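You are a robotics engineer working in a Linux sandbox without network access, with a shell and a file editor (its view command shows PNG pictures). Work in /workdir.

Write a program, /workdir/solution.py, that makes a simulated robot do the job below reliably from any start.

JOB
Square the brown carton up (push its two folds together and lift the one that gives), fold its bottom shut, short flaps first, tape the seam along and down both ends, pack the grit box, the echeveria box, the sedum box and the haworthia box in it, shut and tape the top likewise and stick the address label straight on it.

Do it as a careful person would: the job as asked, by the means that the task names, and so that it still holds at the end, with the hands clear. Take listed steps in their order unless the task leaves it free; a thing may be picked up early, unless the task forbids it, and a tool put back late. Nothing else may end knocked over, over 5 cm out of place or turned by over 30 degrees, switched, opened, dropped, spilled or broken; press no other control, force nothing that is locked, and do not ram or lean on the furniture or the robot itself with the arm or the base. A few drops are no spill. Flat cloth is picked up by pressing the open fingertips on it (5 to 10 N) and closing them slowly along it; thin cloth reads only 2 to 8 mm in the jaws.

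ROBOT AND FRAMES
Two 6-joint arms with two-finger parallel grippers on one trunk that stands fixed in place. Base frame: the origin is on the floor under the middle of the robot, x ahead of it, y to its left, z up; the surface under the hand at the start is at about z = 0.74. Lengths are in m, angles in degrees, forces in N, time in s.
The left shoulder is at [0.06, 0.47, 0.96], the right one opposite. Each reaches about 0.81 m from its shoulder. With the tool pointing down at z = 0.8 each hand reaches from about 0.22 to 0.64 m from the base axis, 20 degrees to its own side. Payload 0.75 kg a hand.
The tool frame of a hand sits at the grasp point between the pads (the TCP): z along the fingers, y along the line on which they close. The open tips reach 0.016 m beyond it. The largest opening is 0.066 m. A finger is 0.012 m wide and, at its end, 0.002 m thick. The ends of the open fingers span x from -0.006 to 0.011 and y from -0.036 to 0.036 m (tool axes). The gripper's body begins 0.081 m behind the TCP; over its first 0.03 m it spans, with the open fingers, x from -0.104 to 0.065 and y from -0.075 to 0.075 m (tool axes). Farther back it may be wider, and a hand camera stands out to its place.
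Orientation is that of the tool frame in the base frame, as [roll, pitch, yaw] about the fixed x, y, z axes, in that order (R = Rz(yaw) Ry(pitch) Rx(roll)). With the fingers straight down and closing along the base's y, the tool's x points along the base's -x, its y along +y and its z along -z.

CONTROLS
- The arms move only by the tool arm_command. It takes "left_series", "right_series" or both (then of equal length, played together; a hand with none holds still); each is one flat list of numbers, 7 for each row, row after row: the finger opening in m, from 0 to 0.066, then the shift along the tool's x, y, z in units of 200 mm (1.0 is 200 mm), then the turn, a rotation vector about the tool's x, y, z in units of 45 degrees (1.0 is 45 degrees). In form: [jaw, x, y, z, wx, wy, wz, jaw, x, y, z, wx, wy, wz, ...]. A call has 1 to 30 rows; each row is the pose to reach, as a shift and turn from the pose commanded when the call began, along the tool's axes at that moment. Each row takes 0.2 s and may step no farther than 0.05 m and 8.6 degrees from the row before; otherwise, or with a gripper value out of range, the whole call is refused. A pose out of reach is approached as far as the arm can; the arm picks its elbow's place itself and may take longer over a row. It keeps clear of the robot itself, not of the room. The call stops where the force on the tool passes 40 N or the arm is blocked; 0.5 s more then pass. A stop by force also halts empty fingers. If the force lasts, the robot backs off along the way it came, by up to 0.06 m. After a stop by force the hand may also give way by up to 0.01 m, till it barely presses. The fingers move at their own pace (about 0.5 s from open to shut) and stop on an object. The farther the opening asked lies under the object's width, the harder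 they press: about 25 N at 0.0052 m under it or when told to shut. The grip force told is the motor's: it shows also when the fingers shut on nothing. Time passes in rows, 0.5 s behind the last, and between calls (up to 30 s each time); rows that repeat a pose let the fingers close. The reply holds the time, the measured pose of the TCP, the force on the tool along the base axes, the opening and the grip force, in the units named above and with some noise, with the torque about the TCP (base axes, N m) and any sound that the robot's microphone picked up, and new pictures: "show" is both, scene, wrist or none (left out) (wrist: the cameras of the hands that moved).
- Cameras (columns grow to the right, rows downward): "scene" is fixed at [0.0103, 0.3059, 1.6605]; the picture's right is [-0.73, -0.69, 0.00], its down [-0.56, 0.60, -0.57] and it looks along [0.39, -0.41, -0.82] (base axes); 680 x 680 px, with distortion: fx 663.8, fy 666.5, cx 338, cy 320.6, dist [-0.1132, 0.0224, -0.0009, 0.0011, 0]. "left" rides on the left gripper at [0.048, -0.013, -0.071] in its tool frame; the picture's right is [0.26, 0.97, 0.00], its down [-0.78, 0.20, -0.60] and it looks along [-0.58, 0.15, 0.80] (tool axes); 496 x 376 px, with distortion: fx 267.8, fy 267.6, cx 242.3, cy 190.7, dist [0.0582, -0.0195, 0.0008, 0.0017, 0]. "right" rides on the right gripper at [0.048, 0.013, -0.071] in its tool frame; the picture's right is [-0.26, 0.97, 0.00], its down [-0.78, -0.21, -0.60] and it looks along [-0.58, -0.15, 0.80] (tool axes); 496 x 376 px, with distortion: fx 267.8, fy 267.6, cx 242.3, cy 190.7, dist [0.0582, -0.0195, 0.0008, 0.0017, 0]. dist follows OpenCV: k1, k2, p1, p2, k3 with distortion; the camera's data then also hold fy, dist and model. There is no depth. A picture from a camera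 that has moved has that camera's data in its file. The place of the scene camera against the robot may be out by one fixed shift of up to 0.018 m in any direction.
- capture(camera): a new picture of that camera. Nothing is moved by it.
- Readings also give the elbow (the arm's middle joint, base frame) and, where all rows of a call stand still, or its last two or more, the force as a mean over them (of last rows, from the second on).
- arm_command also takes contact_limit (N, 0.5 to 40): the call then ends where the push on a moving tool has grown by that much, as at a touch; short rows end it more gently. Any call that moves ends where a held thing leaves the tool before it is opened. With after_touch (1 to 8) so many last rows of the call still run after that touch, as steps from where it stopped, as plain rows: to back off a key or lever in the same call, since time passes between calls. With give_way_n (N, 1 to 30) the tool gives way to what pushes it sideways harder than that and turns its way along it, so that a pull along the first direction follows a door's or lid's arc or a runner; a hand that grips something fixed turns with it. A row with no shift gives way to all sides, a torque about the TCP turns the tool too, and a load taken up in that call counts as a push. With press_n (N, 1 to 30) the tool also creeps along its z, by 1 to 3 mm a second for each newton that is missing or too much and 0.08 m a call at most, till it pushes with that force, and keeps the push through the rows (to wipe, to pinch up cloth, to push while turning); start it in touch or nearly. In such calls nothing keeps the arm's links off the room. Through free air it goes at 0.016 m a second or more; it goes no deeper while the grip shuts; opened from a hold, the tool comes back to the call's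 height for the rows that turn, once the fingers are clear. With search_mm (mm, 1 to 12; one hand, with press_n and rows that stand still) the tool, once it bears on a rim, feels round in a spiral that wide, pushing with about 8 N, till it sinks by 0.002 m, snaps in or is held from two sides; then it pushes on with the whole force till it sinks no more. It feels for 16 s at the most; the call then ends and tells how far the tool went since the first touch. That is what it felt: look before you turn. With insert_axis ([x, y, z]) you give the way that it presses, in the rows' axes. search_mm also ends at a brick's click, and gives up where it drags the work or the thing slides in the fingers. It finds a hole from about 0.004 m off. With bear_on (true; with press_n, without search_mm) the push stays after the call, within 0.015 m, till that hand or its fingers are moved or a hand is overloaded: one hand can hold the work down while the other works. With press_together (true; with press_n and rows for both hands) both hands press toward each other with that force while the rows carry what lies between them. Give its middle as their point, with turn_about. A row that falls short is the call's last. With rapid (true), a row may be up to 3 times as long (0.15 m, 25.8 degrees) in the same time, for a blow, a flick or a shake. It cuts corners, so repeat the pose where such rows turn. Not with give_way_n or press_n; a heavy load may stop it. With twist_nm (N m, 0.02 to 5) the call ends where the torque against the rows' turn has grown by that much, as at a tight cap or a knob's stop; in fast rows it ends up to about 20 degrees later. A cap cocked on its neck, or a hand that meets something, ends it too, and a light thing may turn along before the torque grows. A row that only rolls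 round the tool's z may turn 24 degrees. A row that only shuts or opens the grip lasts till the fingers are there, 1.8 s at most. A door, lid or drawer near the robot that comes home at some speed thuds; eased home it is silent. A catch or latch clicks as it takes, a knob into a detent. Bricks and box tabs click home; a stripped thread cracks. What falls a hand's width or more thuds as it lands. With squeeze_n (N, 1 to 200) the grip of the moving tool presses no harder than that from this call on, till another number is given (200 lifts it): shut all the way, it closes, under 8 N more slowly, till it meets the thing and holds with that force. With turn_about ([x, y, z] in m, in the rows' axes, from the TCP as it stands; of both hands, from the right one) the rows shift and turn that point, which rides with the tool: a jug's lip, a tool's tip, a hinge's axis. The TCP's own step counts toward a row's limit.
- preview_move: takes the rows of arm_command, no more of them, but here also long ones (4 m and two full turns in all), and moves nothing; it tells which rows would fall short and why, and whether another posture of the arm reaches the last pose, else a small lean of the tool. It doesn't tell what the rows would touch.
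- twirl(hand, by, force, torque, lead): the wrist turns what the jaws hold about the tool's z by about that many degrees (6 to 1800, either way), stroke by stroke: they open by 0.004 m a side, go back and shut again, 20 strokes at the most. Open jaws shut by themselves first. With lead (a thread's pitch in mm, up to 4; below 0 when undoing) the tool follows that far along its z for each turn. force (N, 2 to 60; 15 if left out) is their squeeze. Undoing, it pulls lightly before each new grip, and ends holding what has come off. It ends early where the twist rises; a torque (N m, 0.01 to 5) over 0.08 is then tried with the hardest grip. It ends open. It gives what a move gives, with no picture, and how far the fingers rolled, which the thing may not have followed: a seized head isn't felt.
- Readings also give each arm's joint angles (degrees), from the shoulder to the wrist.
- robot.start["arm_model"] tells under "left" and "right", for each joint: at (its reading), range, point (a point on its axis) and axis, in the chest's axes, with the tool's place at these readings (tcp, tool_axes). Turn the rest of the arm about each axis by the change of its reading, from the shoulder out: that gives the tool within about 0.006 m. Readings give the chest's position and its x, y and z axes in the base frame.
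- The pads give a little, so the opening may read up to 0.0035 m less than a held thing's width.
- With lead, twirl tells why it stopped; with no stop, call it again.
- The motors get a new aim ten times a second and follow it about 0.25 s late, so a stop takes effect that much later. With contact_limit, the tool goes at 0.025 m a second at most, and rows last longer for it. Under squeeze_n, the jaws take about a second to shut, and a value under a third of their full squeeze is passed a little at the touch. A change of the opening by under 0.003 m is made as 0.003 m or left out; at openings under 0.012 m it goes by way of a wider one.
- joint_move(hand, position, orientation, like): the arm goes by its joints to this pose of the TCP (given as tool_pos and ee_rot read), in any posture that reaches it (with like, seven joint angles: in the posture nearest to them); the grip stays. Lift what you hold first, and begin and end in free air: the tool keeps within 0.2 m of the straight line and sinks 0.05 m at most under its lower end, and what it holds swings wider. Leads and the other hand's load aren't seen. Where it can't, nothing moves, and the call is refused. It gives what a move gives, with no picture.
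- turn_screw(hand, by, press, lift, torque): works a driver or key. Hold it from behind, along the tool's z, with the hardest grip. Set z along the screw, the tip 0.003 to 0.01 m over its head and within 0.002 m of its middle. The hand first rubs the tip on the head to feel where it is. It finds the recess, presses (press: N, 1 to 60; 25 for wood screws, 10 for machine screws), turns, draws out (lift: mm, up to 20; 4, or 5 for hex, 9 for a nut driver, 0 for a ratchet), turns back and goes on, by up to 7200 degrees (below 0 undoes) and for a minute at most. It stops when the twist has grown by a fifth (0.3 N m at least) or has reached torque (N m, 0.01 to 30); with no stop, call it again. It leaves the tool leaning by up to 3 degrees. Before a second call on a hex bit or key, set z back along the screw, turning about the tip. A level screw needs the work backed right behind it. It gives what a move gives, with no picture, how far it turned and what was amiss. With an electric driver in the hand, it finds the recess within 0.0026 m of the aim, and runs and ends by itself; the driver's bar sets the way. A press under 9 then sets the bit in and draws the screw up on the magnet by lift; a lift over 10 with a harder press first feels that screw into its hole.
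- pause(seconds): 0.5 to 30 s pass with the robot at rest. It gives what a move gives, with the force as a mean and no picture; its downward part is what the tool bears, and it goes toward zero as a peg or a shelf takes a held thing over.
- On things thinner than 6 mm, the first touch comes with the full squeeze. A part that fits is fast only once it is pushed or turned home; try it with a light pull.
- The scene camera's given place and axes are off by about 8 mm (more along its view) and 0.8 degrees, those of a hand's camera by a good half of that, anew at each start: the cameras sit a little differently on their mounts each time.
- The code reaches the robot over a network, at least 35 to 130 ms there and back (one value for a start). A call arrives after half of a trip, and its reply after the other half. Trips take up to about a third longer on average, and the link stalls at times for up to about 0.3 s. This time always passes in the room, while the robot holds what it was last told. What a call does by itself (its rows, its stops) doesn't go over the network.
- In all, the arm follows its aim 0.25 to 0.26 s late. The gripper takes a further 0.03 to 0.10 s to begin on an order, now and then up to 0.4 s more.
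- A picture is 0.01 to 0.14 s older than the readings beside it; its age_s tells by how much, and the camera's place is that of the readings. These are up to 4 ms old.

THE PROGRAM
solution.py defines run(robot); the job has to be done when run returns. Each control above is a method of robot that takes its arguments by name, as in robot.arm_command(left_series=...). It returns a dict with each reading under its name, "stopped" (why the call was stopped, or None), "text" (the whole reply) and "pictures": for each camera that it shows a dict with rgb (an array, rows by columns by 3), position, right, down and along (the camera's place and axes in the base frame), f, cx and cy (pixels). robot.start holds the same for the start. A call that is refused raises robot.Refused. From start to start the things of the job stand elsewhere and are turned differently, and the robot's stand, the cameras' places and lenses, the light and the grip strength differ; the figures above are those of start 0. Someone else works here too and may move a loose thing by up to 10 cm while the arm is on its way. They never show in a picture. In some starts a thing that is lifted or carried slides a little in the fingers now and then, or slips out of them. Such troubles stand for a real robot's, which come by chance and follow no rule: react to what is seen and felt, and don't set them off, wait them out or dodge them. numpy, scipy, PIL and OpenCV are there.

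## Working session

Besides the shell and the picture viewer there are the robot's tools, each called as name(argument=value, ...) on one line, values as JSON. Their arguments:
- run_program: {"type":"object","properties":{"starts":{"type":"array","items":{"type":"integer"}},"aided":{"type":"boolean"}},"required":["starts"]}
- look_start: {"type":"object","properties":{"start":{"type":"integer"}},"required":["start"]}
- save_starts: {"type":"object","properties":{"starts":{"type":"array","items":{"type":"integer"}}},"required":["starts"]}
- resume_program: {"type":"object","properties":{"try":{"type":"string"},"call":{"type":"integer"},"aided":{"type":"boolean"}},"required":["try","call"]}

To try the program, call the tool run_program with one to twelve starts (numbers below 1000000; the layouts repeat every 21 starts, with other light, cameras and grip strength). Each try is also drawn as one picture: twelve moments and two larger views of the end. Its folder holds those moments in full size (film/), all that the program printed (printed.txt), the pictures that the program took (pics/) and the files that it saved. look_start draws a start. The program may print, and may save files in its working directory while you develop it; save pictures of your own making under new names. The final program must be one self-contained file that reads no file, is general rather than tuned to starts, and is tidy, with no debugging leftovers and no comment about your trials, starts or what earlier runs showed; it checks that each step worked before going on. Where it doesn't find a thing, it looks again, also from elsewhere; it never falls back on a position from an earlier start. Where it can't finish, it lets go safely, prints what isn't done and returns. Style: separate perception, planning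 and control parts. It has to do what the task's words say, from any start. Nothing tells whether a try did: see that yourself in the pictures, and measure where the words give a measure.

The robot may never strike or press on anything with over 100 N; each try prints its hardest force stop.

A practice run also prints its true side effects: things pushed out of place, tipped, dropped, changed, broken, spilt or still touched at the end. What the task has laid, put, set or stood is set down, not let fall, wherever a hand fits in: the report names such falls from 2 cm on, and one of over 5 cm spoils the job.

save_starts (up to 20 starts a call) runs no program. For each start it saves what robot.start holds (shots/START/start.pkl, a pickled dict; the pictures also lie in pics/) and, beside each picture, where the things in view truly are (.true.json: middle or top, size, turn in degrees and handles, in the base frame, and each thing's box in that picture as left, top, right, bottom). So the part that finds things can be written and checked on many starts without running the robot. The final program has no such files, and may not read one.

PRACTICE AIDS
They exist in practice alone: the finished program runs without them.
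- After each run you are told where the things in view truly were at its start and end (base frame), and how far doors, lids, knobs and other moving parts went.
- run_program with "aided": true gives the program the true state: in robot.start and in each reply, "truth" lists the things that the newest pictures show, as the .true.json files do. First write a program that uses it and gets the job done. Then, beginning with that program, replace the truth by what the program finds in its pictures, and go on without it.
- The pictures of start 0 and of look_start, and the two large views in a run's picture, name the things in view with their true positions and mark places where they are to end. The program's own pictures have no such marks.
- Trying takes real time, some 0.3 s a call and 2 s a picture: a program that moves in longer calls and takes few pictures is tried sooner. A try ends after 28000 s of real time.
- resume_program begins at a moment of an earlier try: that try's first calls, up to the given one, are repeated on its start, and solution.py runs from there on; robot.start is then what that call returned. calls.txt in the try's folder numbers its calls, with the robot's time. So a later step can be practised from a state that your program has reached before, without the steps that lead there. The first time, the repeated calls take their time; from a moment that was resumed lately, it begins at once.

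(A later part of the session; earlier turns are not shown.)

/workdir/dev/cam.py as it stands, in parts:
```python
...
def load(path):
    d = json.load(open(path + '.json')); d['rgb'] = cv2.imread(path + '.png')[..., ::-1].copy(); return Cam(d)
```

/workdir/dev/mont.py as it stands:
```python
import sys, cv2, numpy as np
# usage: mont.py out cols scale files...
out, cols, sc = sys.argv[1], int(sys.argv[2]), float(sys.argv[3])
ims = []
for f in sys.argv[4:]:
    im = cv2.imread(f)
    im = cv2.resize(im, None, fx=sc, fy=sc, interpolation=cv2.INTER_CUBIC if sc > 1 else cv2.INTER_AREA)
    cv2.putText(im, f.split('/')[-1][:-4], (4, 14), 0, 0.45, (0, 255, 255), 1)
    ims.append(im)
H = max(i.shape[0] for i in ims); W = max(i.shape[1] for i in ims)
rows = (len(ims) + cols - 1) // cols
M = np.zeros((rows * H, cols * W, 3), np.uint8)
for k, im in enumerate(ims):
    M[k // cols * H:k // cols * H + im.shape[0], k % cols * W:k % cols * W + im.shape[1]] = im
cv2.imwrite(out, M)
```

```bash
cd /workdir; ls; ls runs; ls runs/015_start13 runs/015_start13/pics; cat runs/015_start13/calls.txt | cut -c1-200
```

```text
dev
pics
runs
shots
solution.py
start0
tmp
002_start8
003_start8
004_start11
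005_start8
006_start8
007_start1
008_start13
009_start13
010_start13
011_start13
012_start13
013_start13
014_start13
015_start13
runs/015_start13:
calls.txt
film
film.png
pics
printed.txt
solution.py
st_10.pkl
st_11.pkl
st_12.pkl
st_13.pkl
st_14.pkl
st_15.pkl
st_16.pkl
st_17.pkl
st_18.pkl
st_19.pkl
st_6.pkl
st_7.pkl
st_8.pkl
st_9.pkl

runs/015_start13/pics:
010_right.json
010_right.png
010_scene.json
010_scene.png
014_scene.json
014_scene.png
022_scene.json
022_scene.png
023_left.json
023_left.png
024_right.json
024_right.png
024_scene.json
024_scene.png
025_left.json
025_left.png
1 2.8 s arm_command
2 5.5 s arm_command
3 7.5 s arm_command
4 12.1 s arm_command
5 15.7 s arm_command
6 19.0 s arm_command
7 22.0 s arm_command
8 25.0 s arm_command
9 27.7 s arm_command
10 29.1 s arm_command
11 30.9 s arm_command
12 32.6 s arm_command
13 34.8 s arm_command
14 37.0 s arm_command
15 39.1 s arm_command
16 39.2 s capture
17 39.3 s capture
18 40.3 s arm_command
19 40.4 s capture
```

```bash
cd /workdir; cat dev/kin.py; cat dev/mot.py; cat dev/cam.py; cat dev/hdr.py; cat solution.py
```

```text
import math
import numpy as np
from scipy.spatial.transform import Rotation as Rot
np.set_printoptions(precision=4, suppress=True, linewidth=170)
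def vec(*a): return np.array(a, float)
def unit(v): return np.asarray(v, float) / np.linalg.norm(v)
def eul(e): return Rot.from_euler('xyz', e, degrees=True).as_matrix()
def Rx(a):
    c, s = math.cos(math.radians(a)), math.sin(math.radians(a)); return np.array([[1, 0, 0], [0, c, -s], [0, s, c]])
def Ry(a):
    c, s = math.cos(math.radians(a)), math.sin(math.radians(a)); return np.array([[c, 0, s], [0, 1, 0], [-s, 0, c]])
def Rz(a):
    c, s = math.cos(math.radians(a)), math.sin(math.radians(a)); return np.array([[c, -s, 0], [s, c, 0], [0, 0, 1]])
def rotvec(R): return np.degrees(Rot.from_matrix(R).as_rotvec())
def rot(v): return Rot.from_rotvec(np.radians(v)).as_matrix()
def wrap(a): return (a + 180) % 360 - 180
def aim(yaw, lean, roll=0):
    """tool pointing down, leaned by `lean` toward azimuth `yaw`, rolled about its own z"""
    return Rz(yaw) @ Ry(180 - lean) @ Rz(roll)
def frame(z, y):
    z = unit(z); y = unit(np.asarray(y, float) - z * np.dot(y, z)); return np.column_stack([np.cross(y, z), y, z])
SIDE = {'left': -1, 'right': 1}
SHOULDER = {'left': vec(0.06, 0.47, 0.96), 'right': vec(0.06, -0.47, 0.96)}
L1, L2, L3, BEND = 0.30594, 0.3, 0.2, 11.31
LO = vec(-175, -104, 16, -175, -105, -175); HI = vec(175, 70, 178, 175, 126, 175)
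def fk(h, q):
    s = SIDE[h]; A = Rz(s * q[0])
    e = SHOULDER[h] + A @ Ry(q[1] + BEND)[:, 2] * L1
    F = A @ Ry(q[1] + q[2]); w = e + F[:, 2] * L2
    R = F @ Rz(s * q[3]) @ Ry(q[4]) @ Rz(s * q[5])
    return w + R[:, 2] * L3, R, e, w
def ik(h, p, R, flip=False):
    s = SIDE[h]; w = np.asarray(p) - R[:, 2] * L3 - SHOULDER[h]
    d = np.linalg.norm(w); c = (d * d - L1 * L1 - L2 * L2) / (2 * L1 * L2)
    if c > 1: return None
    b = math.acos(max(c, -1)); a = math.atan2(math.hypot(w[0], w[1]), w[2]) - math.atan2(L2 * math.sin(b), L1 + L2 * math.cos(b))
    yaw = math.degrees(math.atan2(w[1], w[0])); q2 = math.degrees(a) - BEND; q3 = math.degrees(b) + BEND
    M = (Rz(yaw) @ Ry(q2 + q3)).T @ R
    q5 = math.degrees(math.acos(np.clip(M[2, 2], -1, 1))); q4 = math.degrees(math.atan2(M[1, 2], M[0, 2])); q6 = math.degrees(math.atan2(M[2, 1], -M[2, 0]))
    if flip: q4, q5, q6 = wrap(q4 + 180), -q5, wrap(q6 + 180)
    return vec(s * yaw, q2, q3, s * q4, q5, s * q6)
def margin(q): return -99 if q is None else float(min((q - LO).min(), (HI - q).min()))
def jac(h, q):
    p, R = fk(h, q)[:2]; J = np.zeros((6, 6))
    for i in range(6):
        d = q.copy(); d[i] += 0.01; p2, R2 = fk(h, d)[:2]
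        J[:3, i] = (p2 - p) / math.radians(0.01); J[3:, i] = rotvec(R2 @ R.T) / 0.01
    return J
STIFF = vec(70, 200, 100, 15, 60, 8)
def loaded(h, p, R, F):
    """pose to command so that the tool stands at (p, R) while it pushes with F"""
    q = ik(h, p, R); q = q + np.degrees(jac(h, q)[:3].T @ F / STIFF)
    return fk(h, q)[:2]
def ik_near(h, p, R, q0):
    best = None
    for flip in (False, True):
        q = ik(h, p, R, flip)
        if q is None: return None
        q = q0 + wrap(q - q0)
        if best is None or np.abs(q - q0)[3:].sum() < np.abs(best - q0)[3:].sum(): best = q
    return best
def joint_path(h, q0, q1, jaw=None, step=0.04, turn=7.5):
    n = 2
    while True:
        P = [fk(h, q0 + (q1 - q0) * i / n)[:2] for i in range(n + 1)]
        if np.abs(q1 - q0).max() / n < 12 and all(np.linalg.norm(a[0] - c[0]) < step and np.linalg.norm(rotvec(a[1].T @ c[1])) < turn for a, c in zip(P, P[1:])): return [(p, R, jaw) for p, R in P[1:]]
        n += 1
import pickle, os, time, json
from kin import *
HANDS = ('left', 'right')
class Bot:
    def __init__(s, robot, resume=None):
        s.r = robot; s.last = dict(robot.start); s.n = 0; s.truth = {}; s.mem = {}
        if resume:
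            st = pickle.load(open('/workdir/runs/%s/st_%d.pkl' % resume, 'rb')); s.cmd = st['cmd']; s.truth = st['truth']; s.mem = st['mem']; s.n = resume[1]
            s.last = dict(st['last'])
        else:
            s.cmd = {h: [*s.meas(h), 0.066] for h in HANDS}
        s.note(robot.start, False)
    def note(s, r, count=True):
        s.last.update(r); s.n += count
        for t in r.get('truth') or []: s.truth[t['name'].replace('brown carton ', '')] = t
        s.save()
    def save(s):
        pickle.dump(dict(cmd=s.cmd, truth=s.truth, mem=s.mem, last={k: v for k, v in s.last.items() if k != 'pictures'}), open('st_%d.pkl' % s.n, 'wb'))
    def meas(s, h): return np.array(s.last[h + '_tool_pos']), eul(s.last[h + '_ee_rot'])
    def q(s, h): return np.array(s.last[h + '_joint angles'])[[0, 1, 3, 4, 5, 6]]
    def force(s, h): return np.array(s.last[h + '_force'])
    def sync(s, h): s.cmd[h][:2] = s.meas(h)
    def snap(s, cam):
        r = s.r.capture(camera=cam); s.note(r); return r['pictures'][cam]
    def pause(s, t):
        s.note(s.r.pause(seconds=t))
    def jmove(s, h, p, R, flip=False):
        q = ik(h, p, R, flip); assert margin(q) > 0, (h, p, q)
        r = s.r.joint_move(hand=h, position=[float(x) for x in p], orientation=[float(x) for x in Rot.from_matrix(R).as_euler('xyz', degrees=True)], like=[float(x) for x in np.insert(q, 2, 0)])
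        s.cmd[h][:2] = np.array(p, float), R; s.note(r)
    def go(s, v=0.035, w=7, hold=0, show=None, kw={}, **t):
        """t: hand -> waypoint (p, R, jaw) or list of them; lists are played together"""
        t = {h: (x if isinstance(x, list) else [x]) for h, x in t.items()}
        K = max(len(x) for x in t.values()); rows = {h: [] for h in t}; at = {h: list(s.cmd[h]) for h in t}
        for k in range(K):
            n = 1; seg = {}
            for h, x in t.items():
                p, R, j = x[min(k, len(x) - 1)]; p0, R0, j0 = at[h]
                p = p0 if p is None else np.array(p, float); R = R0 if R is None else R; j = j0 if j is None else j
                rv = rotvec(R0.T @ R); seg[h] = (p0, R0, p - p0, rv, j); at[h] = [p, R, j]
                n = max(n, math.ceil(np.linalg.norm(p - p0) / v - 1e-6), math.ceil(np.linalg.norm(rv) / w - 1e-6))
            for h, (p0, R0, d, rv, j) in seg.items():
                rows[h] += [[p0 + d * i / n, R0 @ rot(rv * i / n), j] for i in range(1, n + 1)]
        for h in rows:
            rows[h] += [rows[h][-1]] * hold
            q = s.q(h); worst = (1e9,); jump = 0
            for k, (p, R, j) in enumerate(rows[h]):
                q2 = ik_near(h, p, R, q)
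                if margin(q2) < worst[0]: worst = (margin(q2), k, p, q2)
                if q2 is not None: jump = max(jump, np.abs(q2 - q).max() * (k > 0)); q = q2
            if worst[0] < 0 or jump > 30: print('!! path', h, worst, 'jump', round(jump))
        N = len(rows[h]); size = math.ceil(N / math.ceil(N / 24))
        for a in range(0, N, size):
            args = dict(kw)
            for h in rows:
                p0, R0, _ = s.cmd[h]; flat = []
                for p, R, j in rows[h][a:a + size]:
                    flat += [j, *(R0.T @ (p - p0) / 0.2), *(rotvec(R0.T @ R) / 45)]
                args[h + '_series'] = [float(x) for x in flat]
                s.cmd[h] = list(rows[h][a:a + size][-1])
            if show and a + size >= N: args['show'] = show
            r = s.r.arm_command(**args); s.note(r)
            odd = {k: x for k, x in r.items() if k not in ('text', 'truth', 'pictures', 'time') and x is not None and not k.startswith(('left_', 'right_', 'chest', 'left joints', 'right joints', 'stops so', 'stopped in'))}
            if odd: print('   call', s.n, odd)
            if r['stopped'] or any('reach' in k for k in odd):
                for h in rows: s.sync(h)
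                s.save(); return False
        return True
    def swing(s, h, p, R, jaw=None, flip=False):
        q1 = ik(h, p, R, flip); assert margin(q1) > 0, (h, p, q1)
        return joint_path(h, ik_near(h, *s.cmd[h][:2], s.q(h)), q1, jaw, 0.034, 6.9)
    def tell(s, tag='', hands=HANDS):
        for h in hands:
            p, R = s.meas(h)
            print('%3d %s %s p' % (s.n, tag, h[0]), p, 'e', np.round((p - s.cmd[h][0]) * 1000, 1), np.round(rotvec(R @ s.cmd[h][1].T), 1), 'F', s.force(h), 'g', s.last[h + '_grip_width'], s.last[h + '_grasp_force'])
    def carton(s):
        fresh = {t['name'].replace('brown carton ', '') for t in s.last.get('truth') or []}
        c = s.truth['brown carton']
        print('    carton', c['centre'], c['yaw'], c.get('tilt'), '' if 'brown carton' in fresh else '(old)', ' '.join('%s=%d' % (''.join(w[0] for w in k.split()), t['now']) for k, t in sorted(s.truth.items()) if 'now' in t and k in fresh))
import numpy as np, cv2, json
class Cam:
    def __init__(s, d):
        s.p = np.array(d['position'], float)
        R = np.array([d['right'], d['down'], d['along']], float)
        u, _, vt = np.linalg.svd(R); s.R = u @ vt
        s.K = np.array([[d['f'], 0, d['cx']], [0, d.get('fy', d['f']), d['cy']], [0, 0, 1.]])
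        s.dist = np.array(d.get('dist', [0] * 5), float); s.rgb = d.get('rgb')
    def proj(s, P):
        P = np.asarray(P, float); q = (P - s.p) @ s.R.T
        z = np.maximum(q[..., 2], 1e-4); x = q[..., 0] / z; y = q[..., 1] / z
        r2 = np.minimum(x * x + y * y, 2.5); k1, k2, p1, p2, k3 = s.dist
        g = 1 + r2 * (k1 + r2 * (k2 + r2 * k3))
        return np.stack([s.K[0, 0] * (x * g + 2 * p1 * x * y + p2 * (r2 + 2 * x * x)) + s.K[0, 2], s.K[1, 1] * (y * g + p1 * (r2 + 2 * y * y) + 2 * p2 * x * y) + s.K[1, 2]], -1)
    def ray(s, uv):
        uv = np.asarray(uv, float); n = cv2.undistortPoints(uv.reshape(-1, 1, 2), s.K, s.dist).reshape(-1, 2)
        d = np.c_[n, np.ones(len(n))] @ s.R
        return (d / np.linalg.norm(d, axis=1)[:, None]).reshape(uv.shape[:-1] + (3,))
    def on_z(s, uv, z):
        d = s.ray(uv); return s.p + d * ((z - s.p[2]) / d[..., 2])[..., None]
    def top(s, z, x0, x1, y0, y1, res=0.001):
        X, Y = np.meshgrid(np.arange(x1, x0, -res), np.arange(y1, y0, -res), indexing='ij')
        uv = s.proj(np.stack([X, Y, X * 0 + z], -1)).astype(np.float32)
        return cv2.remap(s.rgb, uv[..., 0], uv[..., 1], cv2.INTER_CUBIC)
def load(path):
    d = json.load(open(path + '.json')); d['rgb'] = cv2.imread(path + '.png')[..., ::-1].copy(); return Cam(d)
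import sys; sys.path.insert(0, '/workdir/dev')
from mot import *
from cam import Cam
import sys; sys.path.insert(0, '/workdir/dev')
from mot import *
from cam import Cam
def run(robot):
    b = Bot(robot, ('013_start13', 6))
    def st(tag):
        g = b.truth['red tape gun']; p, R = b.meas('right'); c = b.truth['brown carton']
        print(b.n, tag, 'gun', g['centre'], np.round((g['centre'] - p) @ R * 1000), np.round((g['handles'][0] - p) @ R * 1000), 'e', np.round((p - b.cmd['right'][0]) * 1000), b.force('right'), b.last['right_moment'], 'carton', c['centre'], c['yaw'])
    G2T = aim(0, 34); grip = b.mem['grip']
    G = Rz(45) @ np.column_stack([vec(0, 0, -1), vec(0, -1, 0), vec(-1, 0, 0)]) @ Rz(15)
    s = Rz(45) @ vec(0, 1, 0)
    def pose(roller, G): return (roller + G @ grip, G @ G2T, 0.0)
    RL = aim(-50, 45)
    b.go(right=pose(vec(0.50, -0.37, 0.80), G), left=(vec(0.43, -0.07, 0.85), RL, 0.0), hold=2); st('above')
    b.go(left=(vec(0.43, -0.07, 0.752), RL, 0.0), v=0.01, hold=2)
    b.go(right=pose(vec(0.50, -0.37, 0.72), G), v=0.005, kw=dict(contact_limit=8), show='scene'); st('touch')
    p0, R0, _ = b.cmd['right']; b.mem['p0'] = p0
    b.go(right=(p0 + vec(0, 0, -0.012), R0, 0), hold=3); st('press')
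    for y in (0.02, 0.04, 0.08, 0.12, 0.16):
        b.go(right=(p0 + s * y + vec(0, 0, -0.012), R0, 0), v=0.008, hold=3); st(y)
    b.snap('scene'); b.snap('left')
    b.go(right=(p0 + s * 0.17 + vec(0, 0, 0.03), R0, 0), v=0.008, hold=3, show='both'); st('lift'); b.snap('left')
```

View /workdir/runs/015_start13/film.png

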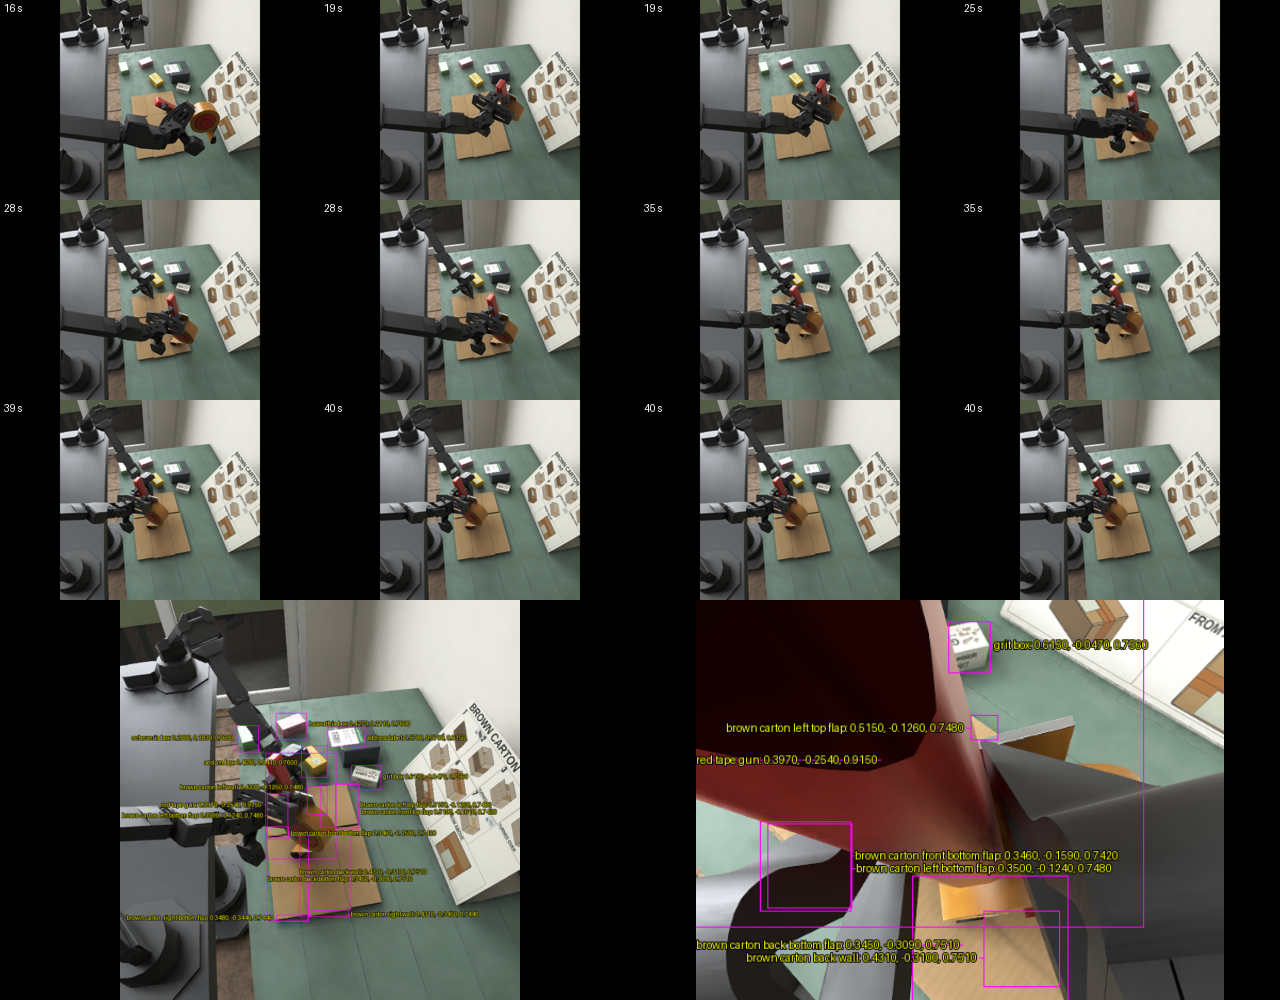

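```bash
cd /workdir; cat runs/015_start13/printed.txt; ls runs/015_start13/film; python3 dev/mont.py tmp/m.png 2 1.4 runs/015_start13/pics/022_scene.png runs/015_start13/pics/023_left.png
```

```text
7 above gun [0.503, -0.362, 0.937] [-36.   4.  26.] [ 41. -14. -27.] e [ -0.   2. -11.] [ 5.8  0.3 -5.3] [0.18, 0.09, 0.01] carton [0.43, -0.155, 0.742] -90.0
   call 9 {'stopped': "stopped in row 11 (right hand): the force on the tool changed by as much as was asked; the commanded pose now lies on the row's line, as far along as the tool got"}
9 touch gun [0.504, -0.36, 0.914] [-34.   3.  25.] [ 43. -16. -27.] e [0. 0. 0.] [1.  1.1 1.1] [0.16, -0.16, 0.05] carton [0.432, -0.16, 0.742] -90.0
10 press gun [0.508, -0.36, 0.914] [-34.   4.  25.] [ 44. -15. -27.] e [ 3.  0. 11.] [0.  0.3 7.3] [-0.12, 0.04, -0.06] carton [0.432, -0.16, 0.742] -90.0
11 0.02 gun [0.497, -0.351, 0.914] [-33.   3.  24.] [ 44. -15. -27.] e [ 6. -5. 10.] [ 4.3 -1.1  6. ] [-0.04, -0.31, 0.0] carton [0.432, -0.16, 0.742] -90.0
12 0.04 gun [0.483, -0.336, 0.914] [-32.   4.  24.] [ 45. -15. -28.] e [ 6. -4. 10.] [ 3.3 -0.9  6.5] [-0.06, -0.3, -0.01] carton [0.432, -0.16, 0.742] -90.0
13 0.08 gun [0.456, -0.308, 0.914] [-31.   6.  24.] [ 46. -15. -29.] e [ 6. -4.  8.] [ 4.5 -0.3  5.5] [-0.19, -0.21, 0.05] carton [0.432, -0.16, 0.742] -90.0
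14 0.12 gun [0.427, -0.279, 0.915] [-29.   7.  23.] [ 47. -13. -30.] e [ 5. -2.  6.] [3.9 0.1 5. ] [-0.13, -0.21, 0.05] carton [0.432, -0.16, 0.742] -91.0
!! path right (-4.060708714306969, 4, array([ 0.38  , -0.2389,  0.9422]), array([ 35.7266,  -7.9188, 144.2503, 179.0607,  14.2601, -15.828 ])) jump 7
15 0.16 gun [0.402, -0.254, 0.915] [-28.   9.  22.] [ 48. -12. -31.] e [ 7. -4.  5.] [3.7 0.  3.8] [-0.19, -0.19, 0.04] carton [0.432, -0.16, 0.742] -91.0
!! path right (-33.18867115330582, 5, array([ 0.3729, -0.2318,  0.9842]), array([ 38.2536, -15.0392, 140.6992, 208.1887,   4.0455, -43.5253])) jump 12
   call 18 {'right hand out of reach, approached as far as the arm can': 'row 2 (row 2: joint 4 at its end (1 is at the shoulder); short by 0.008 m and 1.0 degrees)'}
18 lift gun [0.397, -0.254, 0.915] [-28.  10.  22.] [ 48. -11. -31.] e [0. 0. 0.] [ 2.6 -0.5 -0.9] [0.15, -0.18, 0.0] carton [0.432, -0.16, 0.742] -91.0
00_16s.png
01_19s.png
02_19s.png
03_25s.png
04_28s.png
05_28s.png
06_35s.png
07_35s.png
08_39s.png
09_40s.png
10_40s.png
11_40s.png
```

View /workdir/tmp/m.png

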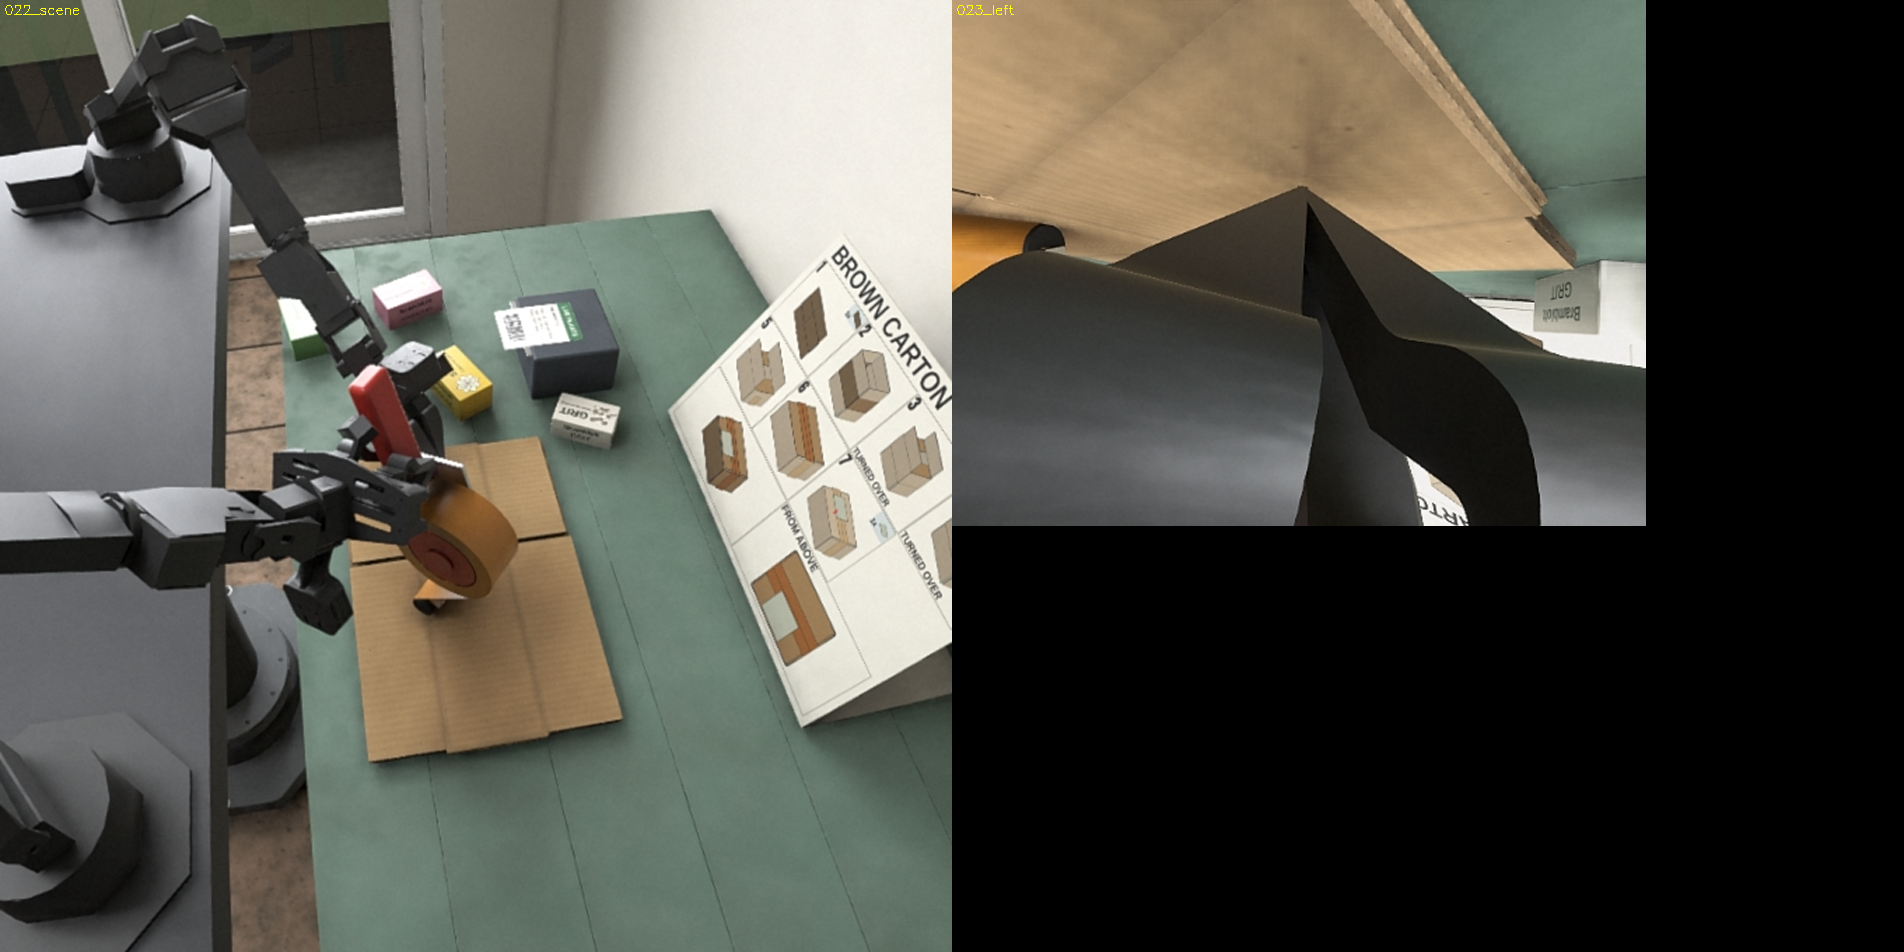

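```bash
cd /workdir; python3 - <<'E'
import cv2, numpy as np
a=cv2.imread('runs/015_start13/pics/022_scene.png')[330:560,230:460]
b=cv2.imread('runs/015_start13/pics/014_scene.png')[330:560,230:460]
c=cv2.imread('runs/015_start13/pics/025_left.png')[100:215,0:115]
cv2.imwrite('tmp/m.png',np.hstack([cv2.resize(x,(600,600),interpolation=cv2.INTER_CUBIC) for x in (b,a,c)]))
E
cat shots/13/pics/000_right.true.json | python3 -c "
import json,sys
d=json.load(sys.stdin)
for t in (d if isinstance(d,list) else d.get('things',d)): print(t)
" | cut -c1-400; ls runs/012_start13/pics runs/011_start13/pics
```

```text
{'name': 'brown carton', 'centre': [0.43, -0.155, 0.742], 'size': [0.22, 0.096, 0.004], 'yaw': -90.0, 'tilt': 0, 'foot_top_z': [0.74, 0.743], 'box': [207, 60, 338, 97]}
{'name': 'grit box', 'centre': [0.615, -0.047, 0.756], 'size': [0.075, 0.045, 0.032], 'yaw': 151.0, 'tilt': 0, 'foot_top_z': [0.74, 0.772], 'box': [318, 192, 370, 243]}
{'name': 'brown carton inside', 'top': [0.388, -0.155, 0.818], 'size': [0.208, 0.138], 'yaw': -90.0}
{'name': 'echeveria box', 'centre': [0.28, 0.183, 0.76], 'size': [0.085, 0.05, 0.04], 'yaw': 100.0, 'tilt': 0, 'foot_top_z': [0.74, 0.78]}
{'name': 'sedum box', 'centre': [0.469, 0.041, 0.76], 'size': [0.085, 0.05, 0.04], 'yaw': 115.0, 'tilt': 0, 'foot_top_z': [0.74, 0.78], 'box': [375, 78, 477, 128]}
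{'name': 'haworthia box', 'centre': [0.427, 0.211, 0.76], 'size': [0.085, 0.05, 0.04], 'yaw': -160.0, 'tilt': 0, 'foot_top_z': [0.74, 0.78]}
{'name': 'address label', 'centre': [0.578, 0.07, 0.815], 'size': [0.07, 0.1, 0.0], 'yaw': -90.0, 'tilt': 0, 'foot_top_z': [0.814, 0.816]}
{'name': 'brown carton left bottom flap', 'centre': [0.348, -0.12, 0.748], 'handles': [[0.318, -0.144, 0.749]], 'moves': 'turns', 'axis': [0.0, -1.0, 0.03], 'pivot': [0.386, -0.12, 0.748], 'now': 0.0, 'shut_open': [90.0, 0.0], 'box': [190, -2, 337, 99]}
{'name': 'brown carton front bottom flap', 'centre': [0.344, -0.155, 0.742], 'handles': [[0.314, -0.119, 0.742]], 'moves': 'turns', 'axis': [0.0, 1.0, 0.0], 'pivot': [0.382, -0.155, 0.742], 'now': 0.0, 'shut_open': [90.0, 0.0], 'box': [131, -2, 279, 94]}
{'name': 'brown carton left wall', 'centre': [0.43, -0.12, 0.748], 'moves': 'turns', 'axis': [-1.0, 0.0, 0.0], 'pivot': [0.43, -0.195, 0.749], 'now': 2.0, 'shut_open': [90.0, 0.0], 'box': [211, 65, 341, 160]}
{'name': 'brown carton left top flap', 'centre': [0.512, -0.12, 0.748], 'handles': [[0.542, -0.12, 0.748]], 'moves': 'turns', 'axis': [0.0, 1.0, -0.03], 'pivot': [0.474, -0.12, 0.748], 'now': 0.0, 'shut_open': [90.0, 0.0], 'box': [233, 139, 340, 200]}
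{'name': 'brown carton back bottom flap', 'centre': [0.344, -0.305, 0.751], 'handles': [[0.314, -0.341, 0.751]], 'moves': 'turns', 'axis': [0.0, -1.0, 0.0], 'pivot': [0.382, -0.305, 0.751], 'now': 0.0, 'shut_open': [90.0, 0.0], 'box': [15, 21, 207, 131]}
{'name': 'brown carton front top flap', 'centre': [0.516, -0.155, 0.742], 'handles': [[0.546, -0.155, 0.742]], 'moves': 'turns', 'axis': [0.0, -1.0, 0.0], 'pivot': [0.478, -0.155, 0.742], 'now': 0.0, 'shut_open': [90.0, 0.0], 'box': [230, 159, 339, 198]}
{'name': 'brown carton back wall', 'centre': [0.43, -0.305, 0.751], 'moves': 'turns', 'axis': [-1.0, 0.0, 0.0], 'pivot': [0.43, -0.415, 0.749], 'now': 178.0, 'shut_open': [90.0, 0.0], 'box': [57, 93, 232, 186]}
{'name': 'brown carton right bottom flap', 'centre': [0.347, -0.34, 0.744], 'handles': [[0.318, -0.316, 0.744]], 'moves': 'turns', 'axis': [0.0, 1.0, -0.03], 'pivot': [0.386, -0.34, 0.744], 'now': -0.0, 'shut_open': [90.0, 0.0]}
{'name': 'brown carton right wall', 'centre': [0.43, -0.34, 0.744], 'moves': 'turns', 'axis': [-1.0, 0.0, 0.0], 'pivot': [0.43, -0.265, 0.743], 'now': 2.0, 'shut_open': [90.0, 0.0]}
runs/011_start13/pics:
000_left.json
000_left.png
000_right.json
000_right.png
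000_scene.json
000_scene.png
001_right.json
001_right.png
002_scene.json
002_scene.png
003_right.json
003_right.png

runs/012_start13/pics:
000_left.json
000_left.png
000_right.json
000_right.png
000_scene.json
000_scene.png
001_right.json
001_right.png
001_scene.json
001_scene.png
006_right.json
006_right.png
006_scene.json
006_scene.png
011_right.json
011_right.png
017_right.json
017_right.png
017_scene.json
017_scene.png
022_right.json
022_right.png
027_right.json
027_right.png
027_scene.json
027_scene.png
032_right.json
032_right.png
```

View /workdir/tmp/m.png

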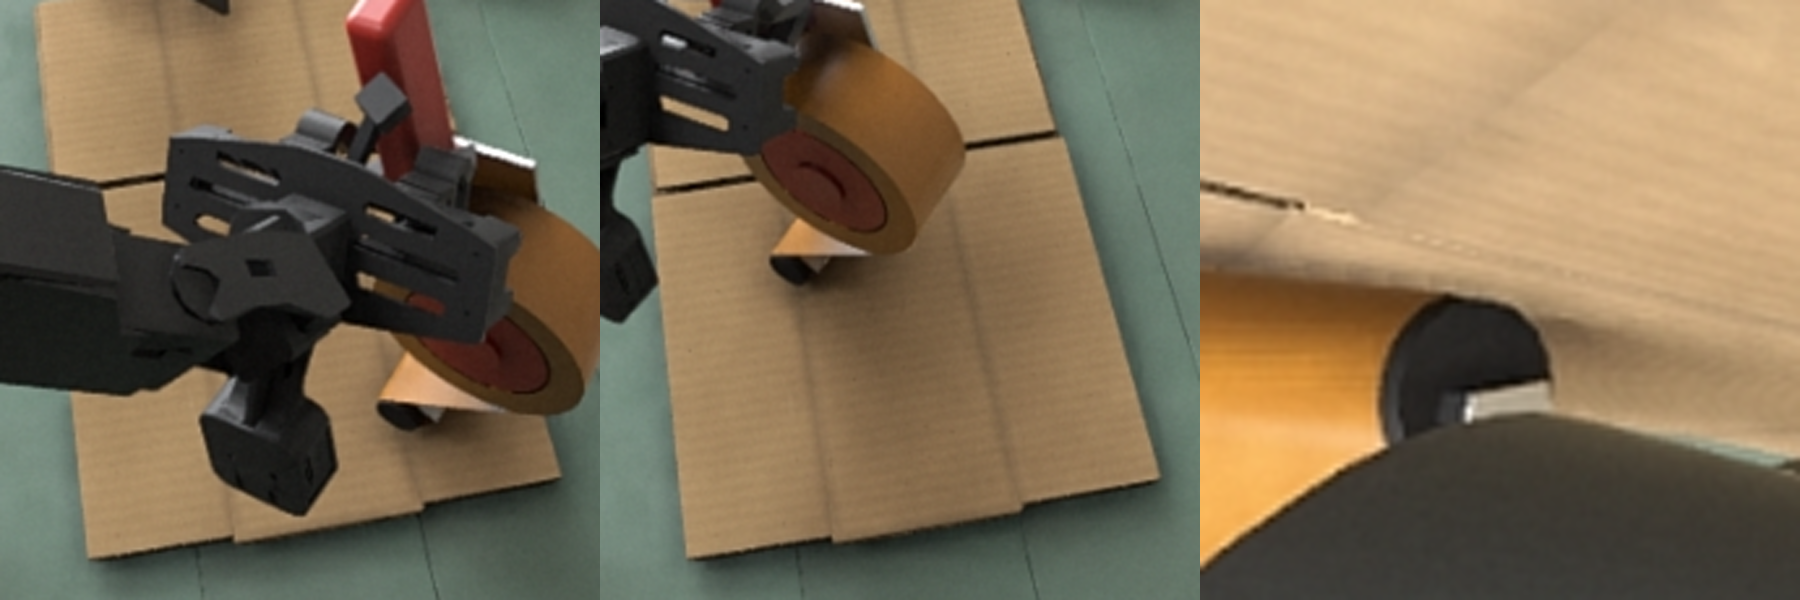

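```bash
cd /workdir; python3 dev/mont.py tmp/m.png 2 1.8 runs/011_start13/pics/001_right.png runs/011_start13/pics/003_right.png runs/012_start13/pics/001_right.png runs/012_start13/pics/006_right.png
```

```text
(no output)
```

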